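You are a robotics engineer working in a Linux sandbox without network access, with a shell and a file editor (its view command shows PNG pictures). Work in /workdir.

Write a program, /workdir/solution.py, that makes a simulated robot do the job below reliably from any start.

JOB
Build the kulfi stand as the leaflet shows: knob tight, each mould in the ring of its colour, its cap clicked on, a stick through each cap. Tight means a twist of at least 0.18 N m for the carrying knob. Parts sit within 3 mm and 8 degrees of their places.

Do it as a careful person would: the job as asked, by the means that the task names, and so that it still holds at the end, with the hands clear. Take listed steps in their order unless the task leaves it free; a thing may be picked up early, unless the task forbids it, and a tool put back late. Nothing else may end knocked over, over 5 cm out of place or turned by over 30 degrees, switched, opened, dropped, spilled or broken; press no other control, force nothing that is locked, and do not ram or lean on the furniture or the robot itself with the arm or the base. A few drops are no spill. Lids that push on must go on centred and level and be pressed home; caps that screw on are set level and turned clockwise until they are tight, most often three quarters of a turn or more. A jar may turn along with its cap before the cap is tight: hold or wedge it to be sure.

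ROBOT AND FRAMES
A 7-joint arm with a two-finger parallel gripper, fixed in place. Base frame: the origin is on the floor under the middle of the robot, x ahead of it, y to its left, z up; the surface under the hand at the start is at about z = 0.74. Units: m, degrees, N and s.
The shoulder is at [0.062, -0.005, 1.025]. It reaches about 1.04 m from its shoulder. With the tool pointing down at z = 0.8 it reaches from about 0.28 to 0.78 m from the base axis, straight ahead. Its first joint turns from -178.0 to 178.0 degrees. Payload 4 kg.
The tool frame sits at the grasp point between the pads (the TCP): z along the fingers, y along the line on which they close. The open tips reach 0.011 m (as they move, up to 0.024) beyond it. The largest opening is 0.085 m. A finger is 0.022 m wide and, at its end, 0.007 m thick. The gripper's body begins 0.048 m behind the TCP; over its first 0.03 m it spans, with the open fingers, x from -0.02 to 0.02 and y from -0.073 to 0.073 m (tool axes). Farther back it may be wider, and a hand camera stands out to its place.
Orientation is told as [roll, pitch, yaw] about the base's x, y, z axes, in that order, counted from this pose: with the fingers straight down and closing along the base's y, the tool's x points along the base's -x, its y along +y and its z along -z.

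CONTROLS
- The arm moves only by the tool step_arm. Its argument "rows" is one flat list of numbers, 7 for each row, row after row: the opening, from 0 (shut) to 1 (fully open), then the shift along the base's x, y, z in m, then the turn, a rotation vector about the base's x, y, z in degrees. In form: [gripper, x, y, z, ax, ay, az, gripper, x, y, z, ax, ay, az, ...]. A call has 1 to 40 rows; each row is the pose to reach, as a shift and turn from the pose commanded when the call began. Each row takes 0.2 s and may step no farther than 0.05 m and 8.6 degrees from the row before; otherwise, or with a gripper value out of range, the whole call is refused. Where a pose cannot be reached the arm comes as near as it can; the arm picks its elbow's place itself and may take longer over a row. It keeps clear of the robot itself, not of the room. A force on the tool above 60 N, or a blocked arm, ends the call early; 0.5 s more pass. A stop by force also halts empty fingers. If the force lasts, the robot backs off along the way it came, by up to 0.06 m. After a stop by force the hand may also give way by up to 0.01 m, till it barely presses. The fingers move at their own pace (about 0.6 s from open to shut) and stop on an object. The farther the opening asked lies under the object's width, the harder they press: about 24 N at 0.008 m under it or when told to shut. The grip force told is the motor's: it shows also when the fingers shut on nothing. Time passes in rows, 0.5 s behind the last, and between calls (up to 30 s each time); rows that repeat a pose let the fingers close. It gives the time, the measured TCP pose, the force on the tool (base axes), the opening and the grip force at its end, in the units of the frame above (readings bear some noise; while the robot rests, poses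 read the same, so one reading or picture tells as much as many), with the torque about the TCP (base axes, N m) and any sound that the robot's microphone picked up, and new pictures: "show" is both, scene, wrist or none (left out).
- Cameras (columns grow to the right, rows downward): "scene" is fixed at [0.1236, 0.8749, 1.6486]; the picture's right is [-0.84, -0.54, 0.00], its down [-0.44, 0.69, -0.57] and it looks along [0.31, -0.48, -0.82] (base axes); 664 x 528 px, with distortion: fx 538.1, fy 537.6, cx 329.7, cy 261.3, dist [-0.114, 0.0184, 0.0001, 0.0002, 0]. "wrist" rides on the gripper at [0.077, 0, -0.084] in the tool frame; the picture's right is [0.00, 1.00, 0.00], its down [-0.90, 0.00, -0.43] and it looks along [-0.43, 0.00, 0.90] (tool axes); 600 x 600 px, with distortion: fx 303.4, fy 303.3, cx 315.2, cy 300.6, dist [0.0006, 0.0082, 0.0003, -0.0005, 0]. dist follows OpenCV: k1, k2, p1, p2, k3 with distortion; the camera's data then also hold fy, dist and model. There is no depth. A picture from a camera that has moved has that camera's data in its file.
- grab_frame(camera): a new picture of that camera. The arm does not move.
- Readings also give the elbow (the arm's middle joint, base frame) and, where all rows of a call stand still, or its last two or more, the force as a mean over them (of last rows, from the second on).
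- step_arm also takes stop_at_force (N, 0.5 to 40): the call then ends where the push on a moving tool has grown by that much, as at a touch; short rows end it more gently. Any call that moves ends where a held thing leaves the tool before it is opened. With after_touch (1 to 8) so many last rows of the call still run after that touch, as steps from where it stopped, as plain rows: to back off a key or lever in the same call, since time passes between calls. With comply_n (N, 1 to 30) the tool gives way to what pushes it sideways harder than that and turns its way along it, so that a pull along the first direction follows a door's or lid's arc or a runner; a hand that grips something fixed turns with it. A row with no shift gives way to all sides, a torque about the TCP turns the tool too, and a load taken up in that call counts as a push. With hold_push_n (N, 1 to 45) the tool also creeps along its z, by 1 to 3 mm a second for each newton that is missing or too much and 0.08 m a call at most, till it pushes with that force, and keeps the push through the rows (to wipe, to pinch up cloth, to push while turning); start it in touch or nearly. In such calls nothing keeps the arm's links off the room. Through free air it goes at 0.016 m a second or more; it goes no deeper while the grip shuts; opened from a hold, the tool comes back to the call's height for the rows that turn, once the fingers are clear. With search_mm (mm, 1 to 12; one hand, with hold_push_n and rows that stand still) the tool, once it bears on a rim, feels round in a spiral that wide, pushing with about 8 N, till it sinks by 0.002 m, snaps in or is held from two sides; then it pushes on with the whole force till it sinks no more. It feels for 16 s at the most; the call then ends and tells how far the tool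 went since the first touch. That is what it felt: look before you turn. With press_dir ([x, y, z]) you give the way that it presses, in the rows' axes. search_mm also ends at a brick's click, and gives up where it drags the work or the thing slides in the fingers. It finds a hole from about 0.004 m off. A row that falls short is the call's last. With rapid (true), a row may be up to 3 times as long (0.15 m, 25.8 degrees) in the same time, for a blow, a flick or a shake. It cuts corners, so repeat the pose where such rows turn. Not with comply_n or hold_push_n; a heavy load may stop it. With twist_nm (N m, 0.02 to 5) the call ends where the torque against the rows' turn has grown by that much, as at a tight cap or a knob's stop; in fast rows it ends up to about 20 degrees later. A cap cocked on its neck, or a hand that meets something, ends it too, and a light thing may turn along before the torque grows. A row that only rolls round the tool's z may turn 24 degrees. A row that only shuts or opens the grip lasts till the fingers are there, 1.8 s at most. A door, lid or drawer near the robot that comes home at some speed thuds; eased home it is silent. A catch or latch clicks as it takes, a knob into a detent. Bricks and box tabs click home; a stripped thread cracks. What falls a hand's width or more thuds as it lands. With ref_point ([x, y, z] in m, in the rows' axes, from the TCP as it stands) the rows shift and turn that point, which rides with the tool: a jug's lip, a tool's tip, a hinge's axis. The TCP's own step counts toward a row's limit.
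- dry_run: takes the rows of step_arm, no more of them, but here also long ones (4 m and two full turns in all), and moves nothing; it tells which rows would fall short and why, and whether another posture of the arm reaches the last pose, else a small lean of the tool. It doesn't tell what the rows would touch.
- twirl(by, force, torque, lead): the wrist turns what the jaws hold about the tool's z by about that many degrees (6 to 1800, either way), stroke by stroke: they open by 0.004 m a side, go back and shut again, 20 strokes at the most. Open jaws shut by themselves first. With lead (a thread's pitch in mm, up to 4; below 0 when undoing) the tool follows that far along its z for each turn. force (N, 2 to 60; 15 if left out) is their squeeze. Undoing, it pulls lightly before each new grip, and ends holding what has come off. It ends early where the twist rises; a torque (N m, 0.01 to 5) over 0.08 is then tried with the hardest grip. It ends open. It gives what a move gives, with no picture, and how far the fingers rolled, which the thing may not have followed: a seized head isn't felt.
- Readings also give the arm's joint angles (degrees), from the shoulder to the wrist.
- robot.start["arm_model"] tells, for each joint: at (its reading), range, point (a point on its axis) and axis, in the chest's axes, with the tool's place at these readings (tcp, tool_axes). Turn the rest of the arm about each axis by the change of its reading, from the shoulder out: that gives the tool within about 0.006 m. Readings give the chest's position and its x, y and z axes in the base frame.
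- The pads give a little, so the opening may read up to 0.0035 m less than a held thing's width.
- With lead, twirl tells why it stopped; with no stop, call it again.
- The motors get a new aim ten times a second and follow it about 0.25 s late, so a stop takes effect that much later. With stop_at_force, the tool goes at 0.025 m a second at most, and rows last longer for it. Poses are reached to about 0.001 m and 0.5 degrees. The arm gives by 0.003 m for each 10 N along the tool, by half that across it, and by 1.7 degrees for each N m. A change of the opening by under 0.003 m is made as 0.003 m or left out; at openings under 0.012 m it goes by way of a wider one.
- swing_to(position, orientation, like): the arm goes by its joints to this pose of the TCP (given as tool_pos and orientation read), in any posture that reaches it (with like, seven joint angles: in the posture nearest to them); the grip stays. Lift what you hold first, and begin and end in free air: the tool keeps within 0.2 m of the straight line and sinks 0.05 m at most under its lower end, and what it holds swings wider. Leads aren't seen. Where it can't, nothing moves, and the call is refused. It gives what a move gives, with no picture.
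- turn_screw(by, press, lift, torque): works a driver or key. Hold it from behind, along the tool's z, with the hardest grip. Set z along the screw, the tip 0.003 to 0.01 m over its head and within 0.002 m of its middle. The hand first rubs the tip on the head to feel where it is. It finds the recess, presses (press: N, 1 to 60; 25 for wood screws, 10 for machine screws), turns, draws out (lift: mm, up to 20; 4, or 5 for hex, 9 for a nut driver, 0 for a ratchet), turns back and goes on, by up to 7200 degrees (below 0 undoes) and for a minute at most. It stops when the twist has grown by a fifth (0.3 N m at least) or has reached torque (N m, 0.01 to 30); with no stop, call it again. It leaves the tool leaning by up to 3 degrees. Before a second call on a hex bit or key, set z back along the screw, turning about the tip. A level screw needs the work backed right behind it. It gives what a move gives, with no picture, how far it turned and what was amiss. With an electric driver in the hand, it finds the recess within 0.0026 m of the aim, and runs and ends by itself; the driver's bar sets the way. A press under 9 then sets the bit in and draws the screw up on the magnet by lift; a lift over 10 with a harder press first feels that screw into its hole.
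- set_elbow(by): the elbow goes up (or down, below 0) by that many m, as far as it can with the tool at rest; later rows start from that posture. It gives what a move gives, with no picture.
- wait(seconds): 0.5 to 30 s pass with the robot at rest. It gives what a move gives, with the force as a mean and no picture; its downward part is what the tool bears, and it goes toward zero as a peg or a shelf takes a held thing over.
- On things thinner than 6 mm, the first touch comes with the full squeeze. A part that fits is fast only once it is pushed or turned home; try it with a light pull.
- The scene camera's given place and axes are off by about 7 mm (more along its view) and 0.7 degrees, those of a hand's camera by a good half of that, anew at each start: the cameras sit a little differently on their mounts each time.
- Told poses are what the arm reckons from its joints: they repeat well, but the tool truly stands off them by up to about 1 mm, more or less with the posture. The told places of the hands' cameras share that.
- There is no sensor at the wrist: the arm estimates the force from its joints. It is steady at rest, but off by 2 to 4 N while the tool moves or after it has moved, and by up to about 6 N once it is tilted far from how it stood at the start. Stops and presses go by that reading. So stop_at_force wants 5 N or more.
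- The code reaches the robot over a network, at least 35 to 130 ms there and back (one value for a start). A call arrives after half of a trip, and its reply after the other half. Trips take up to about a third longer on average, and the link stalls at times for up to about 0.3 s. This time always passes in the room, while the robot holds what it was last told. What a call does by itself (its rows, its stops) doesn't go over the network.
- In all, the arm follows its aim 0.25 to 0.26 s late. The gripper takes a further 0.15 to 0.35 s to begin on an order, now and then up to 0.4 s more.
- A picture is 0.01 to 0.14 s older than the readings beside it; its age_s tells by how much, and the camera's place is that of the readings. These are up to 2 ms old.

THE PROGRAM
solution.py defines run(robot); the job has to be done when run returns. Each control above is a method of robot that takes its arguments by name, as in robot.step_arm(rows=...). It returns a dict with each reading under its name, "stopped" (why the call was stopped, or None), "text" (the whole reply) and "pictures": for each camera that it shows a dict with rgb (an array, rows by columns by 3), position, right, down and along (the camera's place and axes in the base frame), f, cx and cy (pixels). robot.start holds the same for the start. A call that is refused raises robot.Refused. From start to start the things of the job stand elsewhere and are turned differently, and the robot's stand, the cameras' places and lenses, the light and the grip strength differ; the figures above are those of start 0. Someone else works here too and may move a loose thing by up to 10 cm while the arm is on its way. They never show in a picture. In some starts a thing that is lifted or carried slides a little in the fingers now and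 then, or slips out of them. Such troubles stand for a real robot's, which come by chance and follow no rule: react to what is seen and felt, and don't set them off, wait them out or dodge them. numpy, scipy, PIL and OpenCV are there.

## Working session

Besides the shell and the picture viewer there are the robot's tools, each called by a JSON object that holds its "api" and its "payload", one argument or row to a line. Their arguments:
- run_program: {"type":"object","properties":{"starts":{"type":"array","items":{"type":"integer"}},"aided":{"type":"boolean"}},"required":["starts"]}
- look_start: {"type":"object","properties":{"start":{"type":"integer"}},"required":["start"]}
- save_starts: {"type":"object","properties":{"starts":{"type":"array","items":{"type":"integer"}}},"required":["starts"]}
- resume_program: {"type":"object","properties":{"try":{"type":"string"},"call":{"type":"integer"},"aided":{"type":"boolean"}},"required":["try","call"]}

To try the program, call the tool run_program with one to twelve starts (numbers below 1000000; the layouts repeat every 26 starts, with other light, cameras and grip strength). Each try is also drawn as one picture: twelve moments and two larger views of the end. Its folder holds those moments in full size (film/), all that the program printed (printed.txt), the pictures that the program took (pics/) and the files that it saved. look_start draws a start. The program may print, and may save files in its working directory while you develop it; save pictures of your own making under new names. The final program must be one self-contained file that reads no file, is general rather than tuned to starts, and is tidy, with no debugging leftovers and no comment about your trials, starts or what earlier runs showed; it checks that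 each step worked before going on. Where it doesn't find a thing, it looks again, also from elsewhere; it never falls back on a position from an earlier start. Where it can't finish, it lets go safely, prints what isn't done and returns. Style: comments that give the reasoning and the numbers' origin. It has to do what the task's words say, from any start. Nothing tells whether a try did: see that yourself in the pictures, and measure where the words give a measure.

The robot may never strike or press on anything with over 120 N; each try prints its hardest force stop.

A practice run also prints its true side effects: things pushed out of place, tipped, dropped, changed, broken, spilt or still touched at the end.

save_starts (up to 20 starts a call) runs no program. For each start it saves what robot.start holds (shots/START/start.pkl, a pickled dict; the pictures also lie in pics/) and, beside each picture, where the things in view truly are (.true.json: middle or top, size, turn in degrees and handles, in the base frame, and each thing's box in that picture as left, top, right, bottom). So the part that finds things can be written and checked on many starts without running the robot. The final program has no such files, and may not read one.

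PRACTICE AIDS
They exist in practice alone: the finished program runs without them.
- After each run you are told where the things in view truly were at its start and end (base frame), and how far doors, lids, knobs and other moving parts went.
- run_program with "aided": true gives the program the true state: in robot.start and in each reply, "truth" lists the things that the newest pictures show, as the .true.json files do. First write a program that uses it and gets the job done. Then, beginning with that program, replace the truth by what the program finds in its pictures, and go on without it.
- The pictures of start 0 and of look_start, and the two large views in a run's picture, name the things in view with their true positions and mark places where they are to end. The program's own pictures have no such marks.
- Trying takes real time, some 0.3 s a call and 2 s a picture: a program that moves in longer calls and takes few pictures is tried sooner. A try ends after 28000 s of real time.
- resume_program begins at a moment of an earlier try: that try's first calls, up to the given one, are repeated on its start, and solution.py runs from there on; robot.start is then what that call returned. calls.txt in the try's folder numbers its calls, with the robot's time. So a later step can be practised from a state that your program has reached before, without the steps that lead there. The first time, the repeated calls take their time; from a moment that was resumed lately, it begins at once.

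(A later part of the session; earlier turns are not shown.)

```bash
cd /workdir; cat src/90_build.py
```

```text
# ---------------------------------------------------------------- handling a part

TOUCH = 7.0  # N; the force reading is off by up to 4 N while the arm moves
NUDGE = 12.0  # N; gets a part past the rubbing of a close fit
SQUEEZE = 10 * MM  # the opening asked lies this far under a part's width; the full force comes at 8 mm


class Handler(Scout):
    """Picks parts up, keeps track of them in the fingers and sets them down."""

    def __init__(self, robot):
        super().__init__(robot)
        self.grip_width = None
        self.gripped = None  # the held part's pose when it was taken, or when it was last seen to have slid
        self.taken_at = None  # the tool's pose then

    def take(self, part, move):
        """Grips the part, after two close looks; the last is taken with the fingertips just above it."""
        arm, scene = self.arm, self.scene
        grasp = inverse(part.pose) @ move.start @ move.tool
        tips = apply(part.pose @ grasp, hand_at(move.opening).corners[:2])[..., 2].min()
        clear = min(apply(part.pose, part.shape.surface)[:, 2].max() - tips + 5 * MM, 45 * MM)
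        views = []
        for height in (clear + 55 * MM, clear):
            target = self.kin.drawn_in(shifted(part.pose @ grasp, height * Z))
            if views:
                arm.line(target, 0.02)
            else:
                self.travel(target, move.opening)
            views.append(self.look())
            scene.close_fit(part, views)
            scene.confirm(self.view)
            if any(place is not None for place in scene.lost.values()):
                raise Setback("something has been moved")
        target = part.pose @ grasp
        if gap(target, move.start @ move.tool)[1] > 2 and Room(scene, [part]).of_hand(shifted(target, 2 * MM * Z), move.opening) < 0:
            raise Setback(f"the {part.name} lies otherwise than the grip was planned for")
        arm.through([shifted(target, height * Z) for height in (clear, 4 * MM, 2 * MM, 0)], 4 * MM, stop_at_force=TOUCH)
        log('at grasp', part, target)
        if gap(arm.tool, target)[0] > 2.5 * MM:
            self.planner.note_miss(target, move.opening)
        if gap(arm.tool, target)[0] > 3.5 * MM:
            arm.rise(clear)
            scene.lose(part)
            raise Setback(f"the fingers met something on the way to the {part.name}")
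        if part.shape is STICK and part.tilt > 80:
            # The tips have to get below its middle, 2.7 mm up. The camera is not good enough for that: feel for the floor.
            arm.line(shifted(target, -5 * MM * Z), 1 * MM, stop_at_force=TOUCH)
            arm.line(shifted(arm.tool, 0.4 * MM * Z))
        self.held = part.at(inverse(arm.tool) @ target @ inverse(move.tool))
        self.gripped, self.grip_width, self.taken_at, part.pose = self.held.pose, move.width, arm.tool, None
        self.squeeze()
        log('closed', part)

    def lift(self, part):
        arm, start = self.arm, self.arm.aim
        most = self.scene.headroom(*self.carried(start)) / 2
        way = [self.kin.drawn_in(shifted(start, min(height * MM, most) * Z)) for height in (2, 6, 14, 26, 40)]
        if not arm.through(way, stop_at_force=10) and not arm.line(way[-1], stop_at_force=10):  # the stand weighs 13 N
            arm.line(start, stop_at_force=TOUCH)
            self.let_go(part)
            self.scene.lose(part)
            raise Setback(f"the {part.name} is caught")
        self.check_grip()

    def squeeze(self):
        self.arm.grip(self.grip_width - SQUEEZE)
        self.check_grip()

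    def holding(self):
        """The opening reads up to 3.5 mm less than a held part's width."""
        return self.held is not None and -3.9 * MM < self.arm.width - self.grip_width < 4 * MM

    def check_grip(self):
        if not self.holding():
            raise Setback(f"the {self.held.name} is not in the fingers")

    def sight_held(self):
        """Measures where the part sits in the fingers. It can slide and swivel on the pads, but not leave their plane."""
        view = self.look()
        self.check_grip()
        part = self.held.at(view.tool @ self.gripped)
        axes = part.pose[:3, :3] @ turn(Z, heading(part.pose[:3, :3].T @ view.tool[:3, 1]) - 90)
        spin = {DISH: 0.3, PLATE: 2}.get(part.shape, 0)  # the pads square the dish's boss
        pivot = apply(view.tool, (6 if part.shape is STICK else 15) * MM * Z)  # where the pads bear
        how = {"axes": axes, "pivot": pivot}
        if part.shape is STICK:
            for _ in range(2):  # slide and swivel each shift the other's reading a little
                part = Fit(part, [view], (0, 0.5, 0, 0.7, 0, 0), **how).part
                part.pose = shifted(part.pose, stick_slide(part, view) * part.pose[:3, 2])
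                part.pose = turned_about(part.pose, pivot, turn(view.tool[:3, 1], stick_swivel(part, view, pivot)))
            log('held', Fit(part, [view], (0, 0, 0, 0, 0, 0)))
        else:
            fit = track(part, [view], (1, 0.5, 0.4, 0.7, 1.5, spin), (3, 0.5, 4.5, 0.7, 7, 2 * spin), **how)
            if fit.support < 0.4 and not part.shape.keyed:  # a touch can swivel a round part far
                swung = max((Fit(part.at(turned_about(part.pose, pivot, turn(view.tool[:3, 1], angle))), [view],
                                 (3, 0.5, 3, 0.7, 7, 0), wide=True, **how) for angle in range(-100, 101, 20)),
                            key=lambda other: other.support * (other.seen > 0.3))
                fit = swung if swung.support > max(fit.support + 0.2, 0.5) else fit
            log('held', fit)
            part = fit.part
        self.held.pose = inverse(view.tool) @ part.pose
        distance, angle = gap(self.held.pose, self.gripped)
        if distance > 5 * MM or angle > 5:
            self.gripped = self.held.pose
        view.hidden_by = [part]
        return view

    def recheck_held(self):
        """The same on the way to a goal. After a slide the hand needs another pose, and maybe another side, there."""
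        before, view = self.gripped, self.sight_held()
        if self.gripped is not before:
            raise Setback(f"the {self.held.name} has slid in the fingers")
        return view

    def lower(self, goal, stop, slow, force=TOUCH):
        """Lowers the tool to stop above goal, slowly round the heights in slow. Returns the height that it got to."""
        heights = [self.arm.aim[2, 3] - goal[2, 3]]
        while heights[-1] > stop:  # a stop comes 0.25 s late: at 1 mm a row that adds 4 N
            step = np.clip(np.abs(heights[-1] - np.array(slow)).min() - 3 * MM, 1 * MM, 5 * MM)
            heights.append(max(heights[-1] - step, stop))
        self.arm.through([shifted(goal, height * Z) for height in heights], 5 * MM, stop_at_force=force)
        log('lowered', stop / MM, (self.arm.tool[:3, 3] - goal[:3, 3]) / MM)
        self.check_grip()
        return self.arm.tool[2, 3] - goal[2, 3]

    def let_go(self, part):
        """Opens, and draws the fingertips up past the part's top."""
        arm = self.arm
        arm.ease()
        part.pose, self.held = arm.tool @ self.held.pose, None
        arm.grip(self.grip_width + LET_GO)
        tips = apply(arm.tool, hand_at(self.grip_width).corners[:2])[..., 2].min()
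        arm.rise(apply(part.pose, part.shape.surface)[:, 2].max() - tips + 25 * MM)

    def put_down(self, part):
        """Sets the held part on free table or, failing that, where it came from."""
        rests = self.planner.rests(self.held.at(self.taken_at @ self.held.pose))
        goal = self.planner.best_goal(self.held, self.grip_width, rests, REST_RISE)
        if goal is None:
            goal = self.taken_at @ self.held.pose
        self.travel(shifted(goal @ inverse(self.held.pose), REST_RISE * Z))
        self.recheck_held()
        target = goal @ inverse(self.held.pose)
        self.arm.line(shifted(target, 15 * MM * Z))
        tipping = part.shape is CAP and 10 < part.at(goal).tilt < 90
        self.lower(target, 0 if tipping else -4 * MM, [0])
        self.let_go(part)
        part.pose = goal
        if tipping:
            self.scene.lose(part)


# ---------------------------------------------------------------- the job

TIGHT = 0.18  # N m, as the job asks
TRIES = 10  # for each part
PITCH = 1.25 * MM  # of the post's thread, M8
ENTERED = 2.3 * MM  # how far the knob or a cap has to be past its gate before it is turned or pressed


class Builder(Handler):

    def __init__(self, robot):
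        super().__init__(robot)
        self.fastened = set()  # what has been pushed, pressed or screwed home
        self.goes = 0  # how often the held part may still be offered to its seat in this grip

    def vantage(self, hover, carrier):
        """A pose near the hover from which the held part hides little of its carrier."""
        back = -unit((hover[:3, :3] @ (self.mount.true[:3, 3] - self.held.middle)) * [1, 1, 0])
        room, sights = Room(self.scene), []
        for offset in (0, 0.03, 0.06, 0.09, 0.11):
            view = copy.copy(self.view)
            tool = self.kin.drawn_in(shifted(hover, 22 * MM * Z + offset * back))
            view.told, view.width, view.maps = tool @ self.mount.told, self.grip_width, {}
            view.masked, view.hidden_by = [], self.carried(tool)
            edges = apply(carrier.pose, carrier.shape.edges(apply(inverse(carrier.pose), view.eye))[0])
            if offset == 0 or min(room.of_hand(tool, self.grip_width), room.of_part(self.held.shape, tool @ self.held.pose)) > 0.01:
                sights.append((offset - min(in_sight(view, edges).mean(), 0.55), tool))
        return min(sights, key=cost_of)[1]

    def insert(self, part, spin):
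        """Lines the held part up over its carrier and lowers it past each gate in turn."""
        arm, scene, views, bias = self.arm, self.scene, [], np.zeros(3)

        def goal(height=0.0, twist=0):
            return shifted(seat_of(part) @ spin @ pose(axes=turn(Z, twist)) @ inverse(self.held.pose), bias + height * Z)

        def sight():
            views.append(self.recheck_held())
            scene.follow_stand(views)
            if part.shape in (CAP, STICK):
                scene.follow_mould(part.carrier if part.shape is CAP else part.carrier.carrier, views)

        hover = part.gates[0] + HOVER
        self.travel(self.vantage(goal(hover), part.carrier))
        sight()
        self.travel(goal(hover))
        sight()
        for gate, stop in zip(part.gates, [*(part.gates[1:] + 4 * MM), -5 * MM]):
            past = {KNOB: gate - ENTERED, CAP: gate - ENTERED, STICK: 15 * MM}.get(part.shape, max(stop + 2.5 * MM, 4.5 * MM))
            for way in (0, -1, 1):
                target = goal(0, 3 * way * part.shape.keyed)
                if part.shape is STICK:  # its tip is least certain along the camera's sight
                    target = shifted(target, 2 * MM * way * cross(target[:3, 1], -Z))
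                if any(self.lower(target, stop, [gate, 0], force) < past for force in (TOUCH, NUDGE)):
                    break
                if part.shape is not STICK:  # which would only swivel
                    arm.stay(3, hold_push_n=8, search_mm=4, press_dir=[0, 0, -1])
                    felt = (arm.tool - target)[:3, 3] * [1, 1, 0]
                    log('searched', felt / MM, (arm.tool - target)[2, 3] / MM)
                    arm.ease()
                    if self.lower(shifted(target, felt), stop, [gate, 0]) < past:
                        bias += felt
                        break
                arm.rise(goal(gate + 5 * MM)[2, 3] - arm.aim[2, 3])
                views.clear()
                sight()
            else:
                self.goes -= 2
                raise Setback(f"the {part.name} does not go in")

    def tighten(self, part):
        """Screws the knob down in strokes about the post, which the hand may lean against. Returns whether it is tight.

        The torque reading wanders by 0.15 N m while the arm moves, so a stop by it proves nothing. What counts is its
        drop as the fingers open after a stroke: under 0.1 N m for a loose knob, and scattered by 0.1 N m for a firm one.
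        The pads slip, or the stand turns along, before the thread comes to harm.
        """
        arm, room, start = self.arm, Room(self.scene), self.arm.tool
        axis = apply(start, self.held.middle * [1, 0, 1])
        way_down = max((start @ self.held.pose - seat_of(part))[2, 3], 0)

        def tool_at(angle, turned, push=0.0):
            sunk = min(turned / 360 * PITCH, way_down) + push * arm.GIVE
            return shifted(turned_about(start, axis, turn(Z, angle)), -sunk * Z)

        def free(angle):
            return (self.kin.margin(tool_at(angle, 0)) > -3
                    and room.of_hand(tool_at(angle, np.inf), self.grip_width + LET_GO) > 3 * MM)

        end, begin = ([0, *itertools.takewhile(free, range(step, 41 * step, step))][-1] for step in (-8, 8))
        angle, turned, twists = 0, 0, []
        while begin - end >= 32 and turned < 360 * (way_down / PITCH + 3) and len(twists) < 10:
            if angle - end < (8 if twists else 32):
                arm.grip(self.grip_width + LET_GO)
                arm.through([tool_at(back, turned) for back in range(angle, begin + 1, 8)], swing=8.2)
                angle = begin
            self.squeeze()
            if not twists:  # while it is loose, as far as the wrist goes
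                stroke = range(angle, end, -8)
                arm.through([tool_at(on, turned + angle - on, 2) for on in stroke], swing=8.2, twist_nm=0.2)
                reached = min(stroke, key=lambda on: gap(tool_at(on, 0), arm.tool)[1])
                angle, turned = reached, turned + angle - reached
            # A slow last bit; the push holds the stand against turning along.
            arm.through([tool_at(on, turned, 4) for on in (angle, angle - 8, angle - 8)], swing=3)
            angle, turned, wound = angle - 8, turned + 8, arm.torque[2]
            arm.grip(self.grip_width + LET_GO)
            twists.append(wound - arm.torque[2])
            log('text', 'stroke', turned, angle, round(twists[-1], 2))
            arm.line(tool_at(angle, turned))
            if np.mean(twists) < 0.1:
                twists.clear()
            if len(twists) >= 4 and np.mean(twists[-4:]) > TIGHT + 0.05:
                return True
        return len(twists) >= 8 and np.mean(twists[2:]) > TIGHT

    def press(self, clicks):
        """Presses a cap down, 4 N harder each time, until there is one more click. Returns whether it is home.

        A push fit takes 45 N at most, so one that bears more in silence had clicked before, or is seen to sit askew.
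        """
        arm, start = self.arm, self.arm.tool
        for _ in range(16):
            if arm.clicks > clicks or arm.force[2] > 48:
                break
            drift = (arm.tool - start)[:3, 3] * [1, 1, 0]  # the loaded arm yields outwards, which would tip the mould
            if not arm.line(shifted(arm.aim, -4 * arm.GIVE * Z - drift), 1.5 * MM):
                break
        log('text', 'pressed', (self.arm.tool - self.arm.aim)[:3, 3] / MM)
        return arm.clicks > clicks or arm.force[2] > 48

    def advance(self, part):
        """Brings the part one move nearer to being in its place."""
        scene, planner, clicks = self.scene, self.planner, self.arm.clicks
        if self.held is None:
            move, final = planner.next_move(part)
            log('move', part, move, final)
            if move is NO_MOVE:
                scene.lose(part)
                raise Setback(f"there is no way to grip the {part.name}")
            started = part.shape in (KNOB, CAP) and is_set_on(part)  # lifting it might lift what it is on
            self.take(part, move)
            if started:
                self.finish(part, np.eye(4), clicks)
                return
            self.lift(part)
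            self.goes = 5 * final
        else:
            self.sight_held()
        self.goes -= 1
        seat = None
        if self.goes >= 0 and part.carrier in scene.built:
            seat = planner.best_goal(self.held, self.grip_width, planner.seats(part), part.gates[0] + HOVER)
        if seat is None:
            self.put_down(part)
            return
        spin = inverse(seat_of(part)) @ seat
        self.insert(part, spin)
        self.finish(part, spin, clicks)

    def finish(self, part, spin, clicks):
        """Fastens a part that has been set on, lets it go and looks at it."""
        scene = self.scene
        if part.shape is KNOB and self.tighten(part) or part.shape is CAP and self.press(clicks):
            self.fastened.add(part)
        self.let_go(part)
        part.pose = seat_of(part) @ spin
        views = [self.look()]
        scene.follow_stand(views, [part])
        if part.shape is CAP and part in self.fastened:  # the press has also squared the mould in its ring
            part.carrier.pose = seat_of(part.carrier)
            part.pose = seat_of(part)
            scene.follow_mould(part.carrier, views, [part])
        scene.check_placed(part, views)

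    def in_place(self, part):
        return (part.pose is not None and part.carrier in self.scene.built and off_seat(part) < 3 * MM and part.tilt < 8
                and (part in self.fastened or part.shape not in (KNOB, CAP)))

    def recover(self, part):
        """After a setback: a part that is no longer gripped as planned is let go, and counts as lost."""
        if self.held is not None:
            self.arm.grip(self.grip_width - SQUEEZE)
            if not self.holding():
                self.grip_width = max(self.grip_width, self.arm.width)
                self.let_go(part)
                self.scene.lose(part)

    def part_in_hand(self):
        return next(part for part in self.scene.parts if part.name == self.held.name)

    def next_part(self, tries, most):
        """The part in the hand, or else the leaflet's next; of a kind, the far places come first, while there is room."""
        scene = self.scene
        if self.held is not None:
            return self.part_in_hand() if tries[self.part_in_hand()] < most + 4 else None
        ready = [part for before, part in zip(scene.parts, scene.parts[1:])
                 if part not in scene.built and tries[part] < most
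                 and (before if part.carrier is scene.stand else part.carrier) in scene.built]
        return max((part for part in ready if part.shape is ready[0].shape),
                   key=lambda part: self.kin.radius(seat_of(part)[:3, 3]) + 0.01 * bool(tries[part]) - tries[part] // 4,
                   default=None)

    def assemble(self, most):
        scene, tries = self.scene, collections.Counter()
        while part := self.next_part(tries, most):
            tries[part] += 1
            try:
                self.look_around(part)
                if part in scene.lost:
                    tries[part] += 3
                elif not self.in_place(part):
                    self.advance(part)
                if self.in_place(part):
                    scene.built.append(part)
                    scene.checked.clear()
            except Setback as setback:
                log('SETBACK', str(setback))
                self.recover(part)

    def inspect(self):
        """Looks at the work from all sides, since the hand may have caught a stick on its way to the next."""
        scene = self.scene
        views = self.circle(scene.stand.middle, 0.07)[0]
        scene.follow_stand(views)
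        for stick in [part for part in scene.built if part.shape is STICK]:
            scene.built.remove(stick)
            scene.follow_mould(stick.carrier.carrier, views)
            scene.check_placed(stick, views)

    def build(self):
        self.find_area()
        self.survey()
        self.look_around(self.scene.stand)
        log('surveyed')
        self.assemble(TRIES)
        log('final look')
        self.inspect()
        self.assemble(TRIES // 2)

    def stand_back(self):
        """Sets down anything that is still held, and takes the hand away from the work."""
        if self.held is not None:
            part = self.part_in_hand()
            try:
                self.put_down(part)
            except Setback:
                self.recover(part)
            if self.held is not None:
                self.arm.rise(TABLE_Z - self.arm.aim[2, 3], 3 * MM, stop_at_force=TOUCH)
                self.let_go(part)
        self.travel(self.rest_pose())


def run(robot):
    builder = Builder(robot)
    for step in (builder.build, builder.stand_back):
        try:
            step()
        except Setback as setback:
            print(f"Stopped: {setback}.")
    undone = [part.name for part in builder.scene.parts if part not in builder.scene.built]
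    print(f"Not done: {', '.join(undone)}." if undone else "The kulfi stand is built.")
```

```bash
cd /workdir; cat src/70_plan.py src/80_look.py
```

```text
# ---------------------------------------------------------------- choosing grasps and ways

# Where the pads may bear, in mm: from and to what height, how far to the side of the axis, the width there,
# and the height that they have to stay above to clear the part itself and its neighbours in the stand.
Zone = collections.namedtuple("Zone", "low high side width limit")
ZONES = {DISH: [Zone(5, 18, 12, 28, 6.9)], PLATE: [Zone(5, 18.8, 3, 25.6, 6.3)], SPACER: [Zone(1, 42, 3, 17.6, 14)],
         KNOB: [Zone(17, 29, 3, 33, -40)],
         MOULD: [Zone(44, 71, 3, 41, 54), Zone(44, 71, 3, 41, 60), Zone(44, 53, 3, 41, 0), Zone(6, 18, 3, 32, -20)],
         CAP: [Zone(1, 11, 3, 47.6, -40), Zone(12, 19, 3, 14.6, 12.8)],
         STICK: [Zone(85, 124, 2, 5.4, 96), Zone(85, 124, 2, 5.4, 109), Zone(50, 75, 2, 5.4, 0), Zone(72, 97, 2, 5.4, 0)]}
SLANTS = sorted({sign * slant for sign in (1, -1) for slant in (0, 4, 8, 12, 16, *np.arange(22.5, 181, 7.5))})
LEAST_ROOM = 1 * MM
MOST_LEAN = 69  # of the tool; beyond that the gripper's plug meets the table before the fingers do
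AWKWARD = 6.0  # the cost of a move from which on a new grip is worth its while; an easy one costs 1 to 3
HOVER = 8 * MM  # how far above its first gate a part is lined up
REST_RISE = 30 * MM  # how far a part comes straight down on to the table
LET_GO = 8 * MM  # how much wider than a part the fingers open to leave it

# tool is the tool's pose in the part's frame; start and goal are the part's poses.
Move = collections.namedtuple("Move", "cost tool width opening start goal", defaults=[None] * 5)
NO_MOVE = Move(np.inf)


@functools.cache
def pad_places(zone, slant):
    """For a tool slanted against the part's axis: places of the TCP in the part's xz plane, the length of the
    pads' bearing (mm) at each, and the pad's points from the TCP."""
    across, back = (values.ravel() for values in np.meshgrid(np.arange(-10.5, 11), np.arange(0.0, 37)))
    inside = np.hypot(np.maximum(np.abs(across) - 7.5, 0), np.maximum(3 - back, 0)) <= 3.2  # rounded corners
    across, back, tip = across[inside], back[inside], fingertip(zone.width * MM) / MM
    axes = tool_axes(0, slant)
    pad = np.c_[across, 0 * across, tip - back] @ axes.T
    worth = (1 - 0.4 * (across / 11) ** 2) * np.exp(-((back - 10) / 25) ** 2)  # best a little behind the tip
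    places = np.array([(side, 0, height) for side in np.arange(-12, 13)
                       for height in np.arange(zone.low - 12, zone.high + 12, 0.5)]) - tip * axes[:, 2]
    places = places[places[:, 2] + pad[:, 2].min() >= zone.limit]
    side, height = (places[:, None, axis] + pad[:, axis] for axis in (0, 2))
    bearing = np.clip(np.minimum(height - zone.low, zone.high - height), 0, 1) * np.maximum(1 - np.abs(side) / zone.side, 0)
    return places * MM, bearing @ worth / zone.side, pad * MM


def grasps(part):
    """Ways to hold the part where it lies; the pads close across its axis, on a line that is about level.

    For each (zone, slant, pad place, spin): the poses that the part may count as having, with their costs.
    """
    found = collections.defaultdict(list)
    floor = max(apply(part.pose, part.shape.surface)[:, 2].min(), TABLE_Z - MM)
    spins = range(0, 360, 90 if part.shape is DISH else 15)
    for start, zone, spin, slant in itertools.product(same_poses(part), ZONES[part.shape], spins, SLANTS):
        frame = start @ pose(axes=turn(Z, spin))
        up = frame[2, :3]
        if abs(up[1]) > 0.45 or angle_between(tool_axes(0, slant)[:, 2], -up) > MOST_LEAN:
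            continue
        places, bearing, pad = pad_places(zone, slant)
        lowest = frame[2, 3] + places @ up + (pad @ up).min() - abs(up[1]) * (zone.width / 2 + 10) * MM
        hidden = part.shape is STICK and slant < -25  # its tip would lie behind the fingers
        cost = abs(slant) / 45 + 2 * abs(up[1]) + 2 * hidden
        # As deep as the floor allows, and less deep, for where something low is in the way.
        for usable in (bearing * (lowest > floor + lift * MM) for lift in (1.3, 4, 11.3, 30)):
            if usable.max(initial=0) > 3:
                starts = found[zone, slant, usable.argmax(), spin * part.shape.keyed]
                if not starts or starts[-1][1] is not frame and starts[-1][1] is not start:
                    starts.append((cost + 8 / usable.max(), start if part.shape.keyed else frame))
    return found


def same_poses(part):
    """A round part's pose with its y axis level. If its ends are alike, any that is not below may be its top."""
    if part.shape.keyed:
        return [part.pose]
    axes = [part.pose[:3, 2]]
    if part.shape in (STICK, SPACER):
        axes = [axis for axis in (axes[0], -axes[0]) if axis[2] > -0.5]
    sides = [unit(cross(Z, axis)) if abs(axis[2]) < 0.999 else unit(cross(axis, X)) for axis in axes]
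    return [pose(part.middle - part.shape.height / 2 * axis, np.array([cross(side, axis), side, axis]).T)
            for axis, side in zip(axes, sides)]


def cost_of(option):
    return option[0]


def cheapest(options, surcharge, limit):
    """Of sorted (cost, pose) options, the one that costs least with its surcharge, which is slow to work out."""
    best = np.inf, None
    for cost, frame in options:
        if cost >= min(limit, best[0]):
            break
        best = min(best, (cost + surcharge(frame), frame), key=cost_of)
    return best


class Planner:
    def __init__(self, scene, kin):
        self.scene, self.kin = scene, kin
        self.misses = np.zeros((0, 3))  # where the fingertips were meant to be in grips that failed

    def note_miss(self, tool, opening):
        self.misses = np.vstack([self.misses, apply(tool, hand_at(opening).tips)])

    def doubt(self, tool, opening):
        """What it costs that a grip is like one that failed, which tells of something there that is not known."""
        return 2 * np.exp(-(norm(apply(tool, hand_at(opening).tips)[:, None] - self.misses) / (12 * MM)) ** 2).sum()

    def strain(self, tool, rise, leeway=0):
        """What it costs the arm to work at a pose and that far straight above it; infinite if it cannot."""
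        lean = angle_between(tool[:3, 2], -Z)
        margin = -99 if lean > MOST_LEAN + leeway else min(self.kin.margin(tool), self.kin.margin(shifted(tool, rise * Z)))
        if margin < -leeway:
            return np.inf
        return max(12 - margin, 0) / 25 + (self.kin.joints(tool)[6] / 160) ** 4 + lean / 150

    @staticmethod
    def crowding(room, tool, widths, rise, leeway=0):
        """What it costs that things are near the hand there, and on its way straight down."""
        least = min(room.of_hand(tool, width) for width in widths) + leeway
        for height in np.arange(15 * MM, rise, 15 * MM):
            if least >= LEAST_ROOM:
                least = min(least, room.of_hand(shifted(tool, height * Z), max(widths)) + leeway)
        return np.inf if least < LEAST_ROOM else 6 * MM / least - 6 * MM / FAR

    def best_move(self, part, goals, rise, suits=lambda zone, slant: True):
        """The cheapest way to take the part to one of the goals, which are (cost, pose), coming down by rise."""
        at_start, at_goal = Room(self.scene, [part], part), Room(self.scene, [part])
        options, best = [], NO_MOVE
        for (zone, slant, place, spin), starts in grasps(part).items():
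            tool = pose(axes=turn(Z, spin)) @ pose(pad_places(zone, slant)[0][place], tool_axes(0, slant))
            picks = sorted(((cost + self.strain(start @ tool, 45 * MM), start) for cost, start in starts), key=cost_of)
            if suits(zone, slant) and np.isfinite(picks[0][0]):
                places = sorted(((cost + self.strain(goal @ tool, rise), goal) for cost, goal in goals), key=cost_of)
                options.append((picks[0][0] + places[0][0], tool, zone.width * MM, picks, places))

        def picking(start):
            return min((self.crowding(at_start, start @ tool, (width + 2 * MM, opening), 60 * MM) + cost
                        + self.doubt(start @ tool, opening), opening)
                       for cost, opening in ((0, width + 14 * MM), (0.4, width + 6 * MM)))

        def placing(goal):
            return self.crowding(at_goal, goal @ tool, (width, width + LET_GO), rise)

        for least, tool, width, picks, places in sorted(options, key=cost_of):
            if least < best.cost:
                place_cost, goal = cheapest(places, placing, best.cost - picks[0][0])
                pick_cost, start = cheapest(picks, lambda start: picking(start)[0], min(best.cost, 99) - place_cost)
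                if pick_cost + place_cost < best.cost:
                    best = Move(pick_cost + place_cost, tool, width, picking(start)[1], start, goal)
        return best

    def best_goal(self, held, width, goals, rise):
        """The cheapest of the goals for a part as it is held, or None. The leeway is for a grip a little off its plan."""
        room, tool = Room(self.scene), inverse(held.pose)

        def placing(goal):
            return self.crowding(room, shifted(goal @ tool, 2 * MM * Z), (width, width + LET_GO), rise, 1 * MM)

        places = sorted(((cost + self.strain(goal @ tool, rise, 3), goal) for cost, goal in goals), key=cost_of)
        return cheapest(places, placing, 99)[1]

    def seats(self, part):
        seats = [(0, seat_of(part) @ pose(axes=turn(Z, spin))) for spin in range(0, 360, 90 if part.shape.keyed else 10)]
        if part.shape is PLATE:  # as the leaflet shows it: the blue and green rings at the back
            seats = [(1.5 * (seat[:3, 0] @ self.scene.area.frame[:3, 0] < 0.707), seat) for _, seat in seats]
        return seats

    def rests(self, part):
        """Places on free table, for a new grip. What is laid down points to the side, so that both its ends can be reached."""
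        ground, shape = self.scene.ground, part.shape
        free = ground.bare & ~ground.under(self.scene.others(part))
        space = (ndimage.distance_transform_edt(np.pad(free, 1))[1:-1, 1:-1] * CELL - shape.bound).ravel()
        spots = ground.grid.reshape(-1, 3)
        merit = (np.minimum(space, 0.10) - 0.4 * np.abs(norm(spots[:, :2] - self.kin.shoulder[:2]) - 0.52)
                 - 0.06 * norm(spots - part.middle) - (space < 20 * MM))
        ways, rests = [] if shape is STICK else [(0, 0, 0, range(0, 180, 20))], []
        if shape is CAP:
            # The hand cannot turn it right over, and on its edge it does not stay. But let go with a tilt of under
            # 67 degrees, where its middle is over its rim, it tips upright; a few mm of lift make room for the camera.
            ways += [(*way, range(0, 360, 15)) for way in ((2, 30, 1), (3, 45, 1), (4, 57, 5), (6, 57, 15), (15, 180, 0))]
        elif shape is STICK or part.tilt > 60 and not shape.keyed:  # a mould lies on its taper
            ways.append((4, 77.6 if shape is MOULD else 90, 0, (-120, -105, -90, -75, 75, 90, 105, 120)))
        for cost, tilt, lift, spins in ways:
            axes = turn(Y, tilt)
            lie = pose(np.r_[-(axes @ shape.middle)[:2], lift * MM - (shape.surface @ axes[2]).min()], axes)
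            rests += [(cost + 10 * (merit.max() - merit[index]),
                       pose(spots[index], turn(Z, self.kin.azimuth(spots[index]) + spin)) @ lie @ pose(axes=turn(Z, roll)))
                      for index in strongest(spots, merit, 4, 0.1) for spin in spins for roll in (0, 180)]
        return rests

    def to_seat(self, part):
        def suits(zone, slant):  # the knob is turned, and a cap is pressed home by its top, in the grip that sets it on
            if part.shape in (KNOB, CAP):
                return abs(slant) < 25 and zone.low > 10
            return part.shape is not STICK or zone.limit > 0

        return self.best_move(part, self.seats(part), part.gates[0] + HOVER, suits)

    def next_move(self, part):
        """The move to the part's seat or, if there is no good one, to a rest; and whether it is the former."""
        direct = self.to_seat(part)
        if direct.cost > AWKWARD and not stands_in_holder(part):
            move = self.best_move(part, self.rests(part), REST_RISE)
            onward = self.to_seat(part.at(move.goal)).cost if move.cost < np.inf and move.goal[2, 2] > 0.9 else 0
            if max(move.cost, onward) < direct.cost - 1:
                return move, False
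        return direct, True

    def route(self, start, end, room_at):
        """Up, round and down again, no higher than it takes to pass everything with room to spare.

        Returns the way up and the rest. From under the stand's plate, the way up begins with a step to the side.
        """
        def column(tool, height):
            rises = np.linspace(0, height - tool[2, 3], int((height - tool[2, 3]) / 0.02) + 2)[1:]
            return [tool] + [self.kin.drawn_in(shifted(tool, rise * Z)) for rise in rises]

        def passes(poses, need, leaving=False):
            return all(self.kin.margin(tool) > least_margin and room_at(tool, leaving) >= need for tool in poses)

        least_margin = min(-6, self.kin.margin(start) - 3, self.kin.margin(end) - 3)
        tight = [min(room - 1.5 * MM, LEAST_ROOM) for room in (room_at(start, True), room_at(end))]
        lowest = max(start[2, 3], end[2, 3])
        asides = ([shifted(start, 0.01 * step * towards(way)) for step in range(steps + 1)]
                  for steps in (0, 2, 4, 8) for way in range(0, 360, 45))
        aside = next((way for way in asides if passes(way + column(way[-1], lowest + 0.06), tight[0], True)), [start])
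        for need, detour in ((18 * MM, False), (18 * MM, True), (8 * MM, False), (8 * MM, True)):
            for height in np.arange(lowest, max(lowest, 1.1) + 0.05, 0.015):
                up, down = aside[:-1] + column(aside[-1], height), column(end, height)
                stops = [up[-1], down[-1]]
                if detour:  # in front of the boards, fingers down
                    stops[1:1] = [self.kin.from_polar([self.kin.azimuth(tool[:3, 3]), 0.45, height, 0, 0, 0, 0])
                                  for tool in stops]
                across = [tool for a, b in zip(stops, stops[1:]) for tool in self.kin.arc(a, b)]
                if (passes(across[::3], need) and passes(up[-1:] + across, need) and passes(across[:5], need, True)
                        and passes(up[1:], tight[0], True) and passes(down[1:], tight[1])):
                    return up, across + down[::-1]  # the corner's pose comes twice, or the arm's lag would cut it
        raise Setback("there is no free way for the hand")
# ---------------------------------------------------------------- going about and looking

# Viewpoints 0.3 m above the work area: the camera's place (x, y), what it looks at (x, y) and the hand's roll.
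# The rolls differ so that calibration can tell the mount's error from the parts' places.
TOUR = (((-0.12, -0.46), (0.05, -0.42), -60), ((-0.12, -0.26), (0.05, -0.22), 60), ((-0.12, -0.06), (0.05, -0.04), -70),
        ((-0.12, 0.14), (0.05, 0.12), 75), ((-0.14, 0.36), (0.0, 0.32), -60), ((0.08, 0.33), (-0.02, 0.33), 0),
        ((0.08, 0.1), (0.01, 0.1), -60), ((0.08, -0.1), (0.01, -0.12), 60), ((0.08, -0.28), (0.01, -0.29), 0),
        ((0.08, -0.46), (0.01, -0.44), -40))
OUTER_TOUR = (*(((0.1, y), (0.25, y), 0) for y in (-0.25, -0.4, -0.55)), ((0.0, -0.6), (0.0, -0.62), 0),
              *(((-0.22, y), (-0.28, y), 0) for y in (-0.6, -0.4, -0.2, 0.0, 0.2, 0.4, 0.55)),
              ((-0.05, 0.55), (0.05, 0.55), 0), ((0.02, 0.42), (0.15, 0.5), 0))
CIRCLE = tuple((eye, (0, 0), 0) for eye in ((-0.11, -0.1), (0.02, -0.05), (0.02, 0.05), (-0.11, 0.1)))


class Scout:
    """Takes the hand from place to place past all that is known, and keeps the scene up to date."""

    def __init__(self, robot):
        self.arm, self.mount, self.scene = Arm(robot), Mount(), Scene()
        self.kin = self.arm.kin
        self.planner = Planner(self.scene, self.kin)
        self.held = None  # the part in the fingers, with its pose in the tool's frame
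        self.view = View(robot.start["pictures"]["wrist"], self.mount, self.arm.width)
        self.mount.note(self.arm.tool, self.view.told)

    def look(self):
        self.arm.stay(show="wrist")  # one row at rest outlasts the picture's age
        self.view = View(self.arm.reply["pictures"]["wrist"], self.mount, round(self.arm.width, 3))
        self.mount.note(self.arm.tool, self.view.told)
        return self.view

    def carried(self, tool):
        return [] if self.held is None else [self.held.at(tool @ self.held.pose)]

    def travel(self, target, opening=None):
        """Goes to a pose; any new opening is made once the hand has come up."""
        room, width = Room(self.scene), round(self.arm.width, 3)

        def room_at(tool, leaving=False):
            return min([room.of_hand(tool, width if leaving else opening or width)]
                       + [room.of_part(part.shape, part.pose) for part in self.carried(tool)])

        up, onward = self.planner.route(self.arm.tool, target, room_at)
        if gap(self.arm.tool, up[-1])[0] < 2 * MM or self.arm.through(up):
            self.arm.opening = opening or self.arm.opening
            self.arm.through(onward)
        distance, angle = gap(self.arm.tool, target)
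        if distance > 1.6 * MM or angle > 0.9:  # in free air the arm does better, so the aim is not what it was taken for
            log('aim off', distance / MM, angle)
            self.arm.aim = self.arm.tool
        if distance > 8 * MM or angle > 4:
            raise Setback(f"the arm stopped short ({self.arm.reply['stopped']})")

    def viewpoint(self, eye, target, roll):
        """The tool's pose for a picture of target from as near to eye, and as nearly so rolled, as the arm can."""
        clear_middle = unit([-0.17 if self.held is None else 0.15, 0, 1])  # of what the hand leaves of the picture
        azimuth = self.kin.azimuth(eye)
        for out, share in sorted(itertools.product(np.arange(-0.45, 0.3, 0.01), (1, 0.8, 0.6, 0.3, 0)),
                                 key=lambda choice: abs(choice[0]) - 0.1 * choice[1]):
            place, axes = eye + out * towards(azimuth), tool_axes(azimuth + share * roll)
            axes = shortest_turn(axes @ clear_middle, unit(target - place)) @ axes
            tool = pose(place - axes @ self.mount.true[:3, 3], axes)
            if self.kin.margin(tool) > 2 and abs(self.kin.joints(tool)[4]) < 80:
                return tool
        return None

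    def tour(self, frame, stops):
        views, room = [], Room(self.scene)
        height, opening = (0.3, Arm.FULL_OPENING) if self.held is None else (0.33 + self.held.shape.height, None)
        for eye, target, roll in stops:
            tool = self.viewpoint(apply(frame, [*eye, height]), apply(frame, [*target, 0]), roll)
            if tool is not None and room.of_hand(tool, Arm.FULL_OPENING) >= FAR:
                self.travel(tool, opening)
                views.append(self.look())
                self.view.masked = self.carried(self.view.tool)
        return views

    def rest_pose(self):
        """Fingers down, in front of the boards and well above the finished stand."""
        return self.kin.from_polar([self.kin.azimuth(self.arm.tool[:3, 3]), 0.48, TABLE_Z + 0.29, 0, 0, 0, 0])

    def find_area(self):
        """Takes up the arm's working posture and finds the boards, by looking round if the fixed camera misses one."""
        self.arm.swing(self.rest_pose())
        area = work_area([View(self.arm.robot.start["pictures"]["scene"])], self.kin)
        if area is None or not 0.3 < area.half[1] < 0.45:  # together the boards span 0.75 m
            views = self.tour(pose([*self.kin.shoulder[:2], TABLE_Z + 0.1]),
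                              [(0.5 * towards(way)[:2], 0.58 * towards(way)[:2], 0) for way in range(-120, 121, 24)])
            self.mount.grey = table_grey(views)
            area = work_area(views, self.kin)
        if area is None:
            raise Setback("the boards with the parts were not found")
        self.scene.area = area

    def survey(self):
        """The first look at everything, which also calibrates the camera."""
        scene = self.scene
        views = self.tour(scene.area.frame, TOUR)
        calibrate_by_hand(views)
        self.mount.grey = table_grey(views)
        scene.area = work_area(views, self.kin) or scene.area
        large = [part for part in scene.parts if part.shape in (STAND, DISH, PLATE, MOULD)]
        scene.locate(large, views, scene.area.grown(0.2))
        calibrate_by_parts(views, scene.others())
        scene.locate([part for part in scene.parts if part.pose is None or part in large], views, scene.area.grown(0.2))
        scene.map_ground(views)
        self.search()
        scene.first_views = views

    def search(self):
        """Looks all over the table for the parts that are lost, and checks the others."""
        scene, views = self.scene, []
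        for stops in (TOUR, OUTER_TOUR):
            if scene.lost:
                views += self.tour(scene.area.frame, stops)
                scene.update(views, scene.area.grown(0.3))
                scene.map_ground(views)

    def circle(self, place, height=0.0):
        """Views of a place on the table, or that high above it, from four sides; and the region that they cover."""
        frame = pose([*place[:2], TABLE_Z + height], turn(Z, self.kin.azimuth(place)))
        return self.tour(frame, CIRCLE), Region(frame, (0.16, 0.16))

    def look_around(self, wanted):
        """Looks for the lost parts near where they were, and everywhere if the wanted one or the stand is not there."""
        scene = self.scene
        for part, place in list(scene.lost.items()):
            if part in scene.lost and place is not None:
                log('around', part.name)
                scene.lost[part] = None
                scene.update(*self.circle(place))
                wanted = part if part in scene.lost else wanted
        if wanted in scene.lost or scene.stand in scene.lost:
            self.search()
        if scene.stand in scene.lost:
            raise Setback("the stand was not found")
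```

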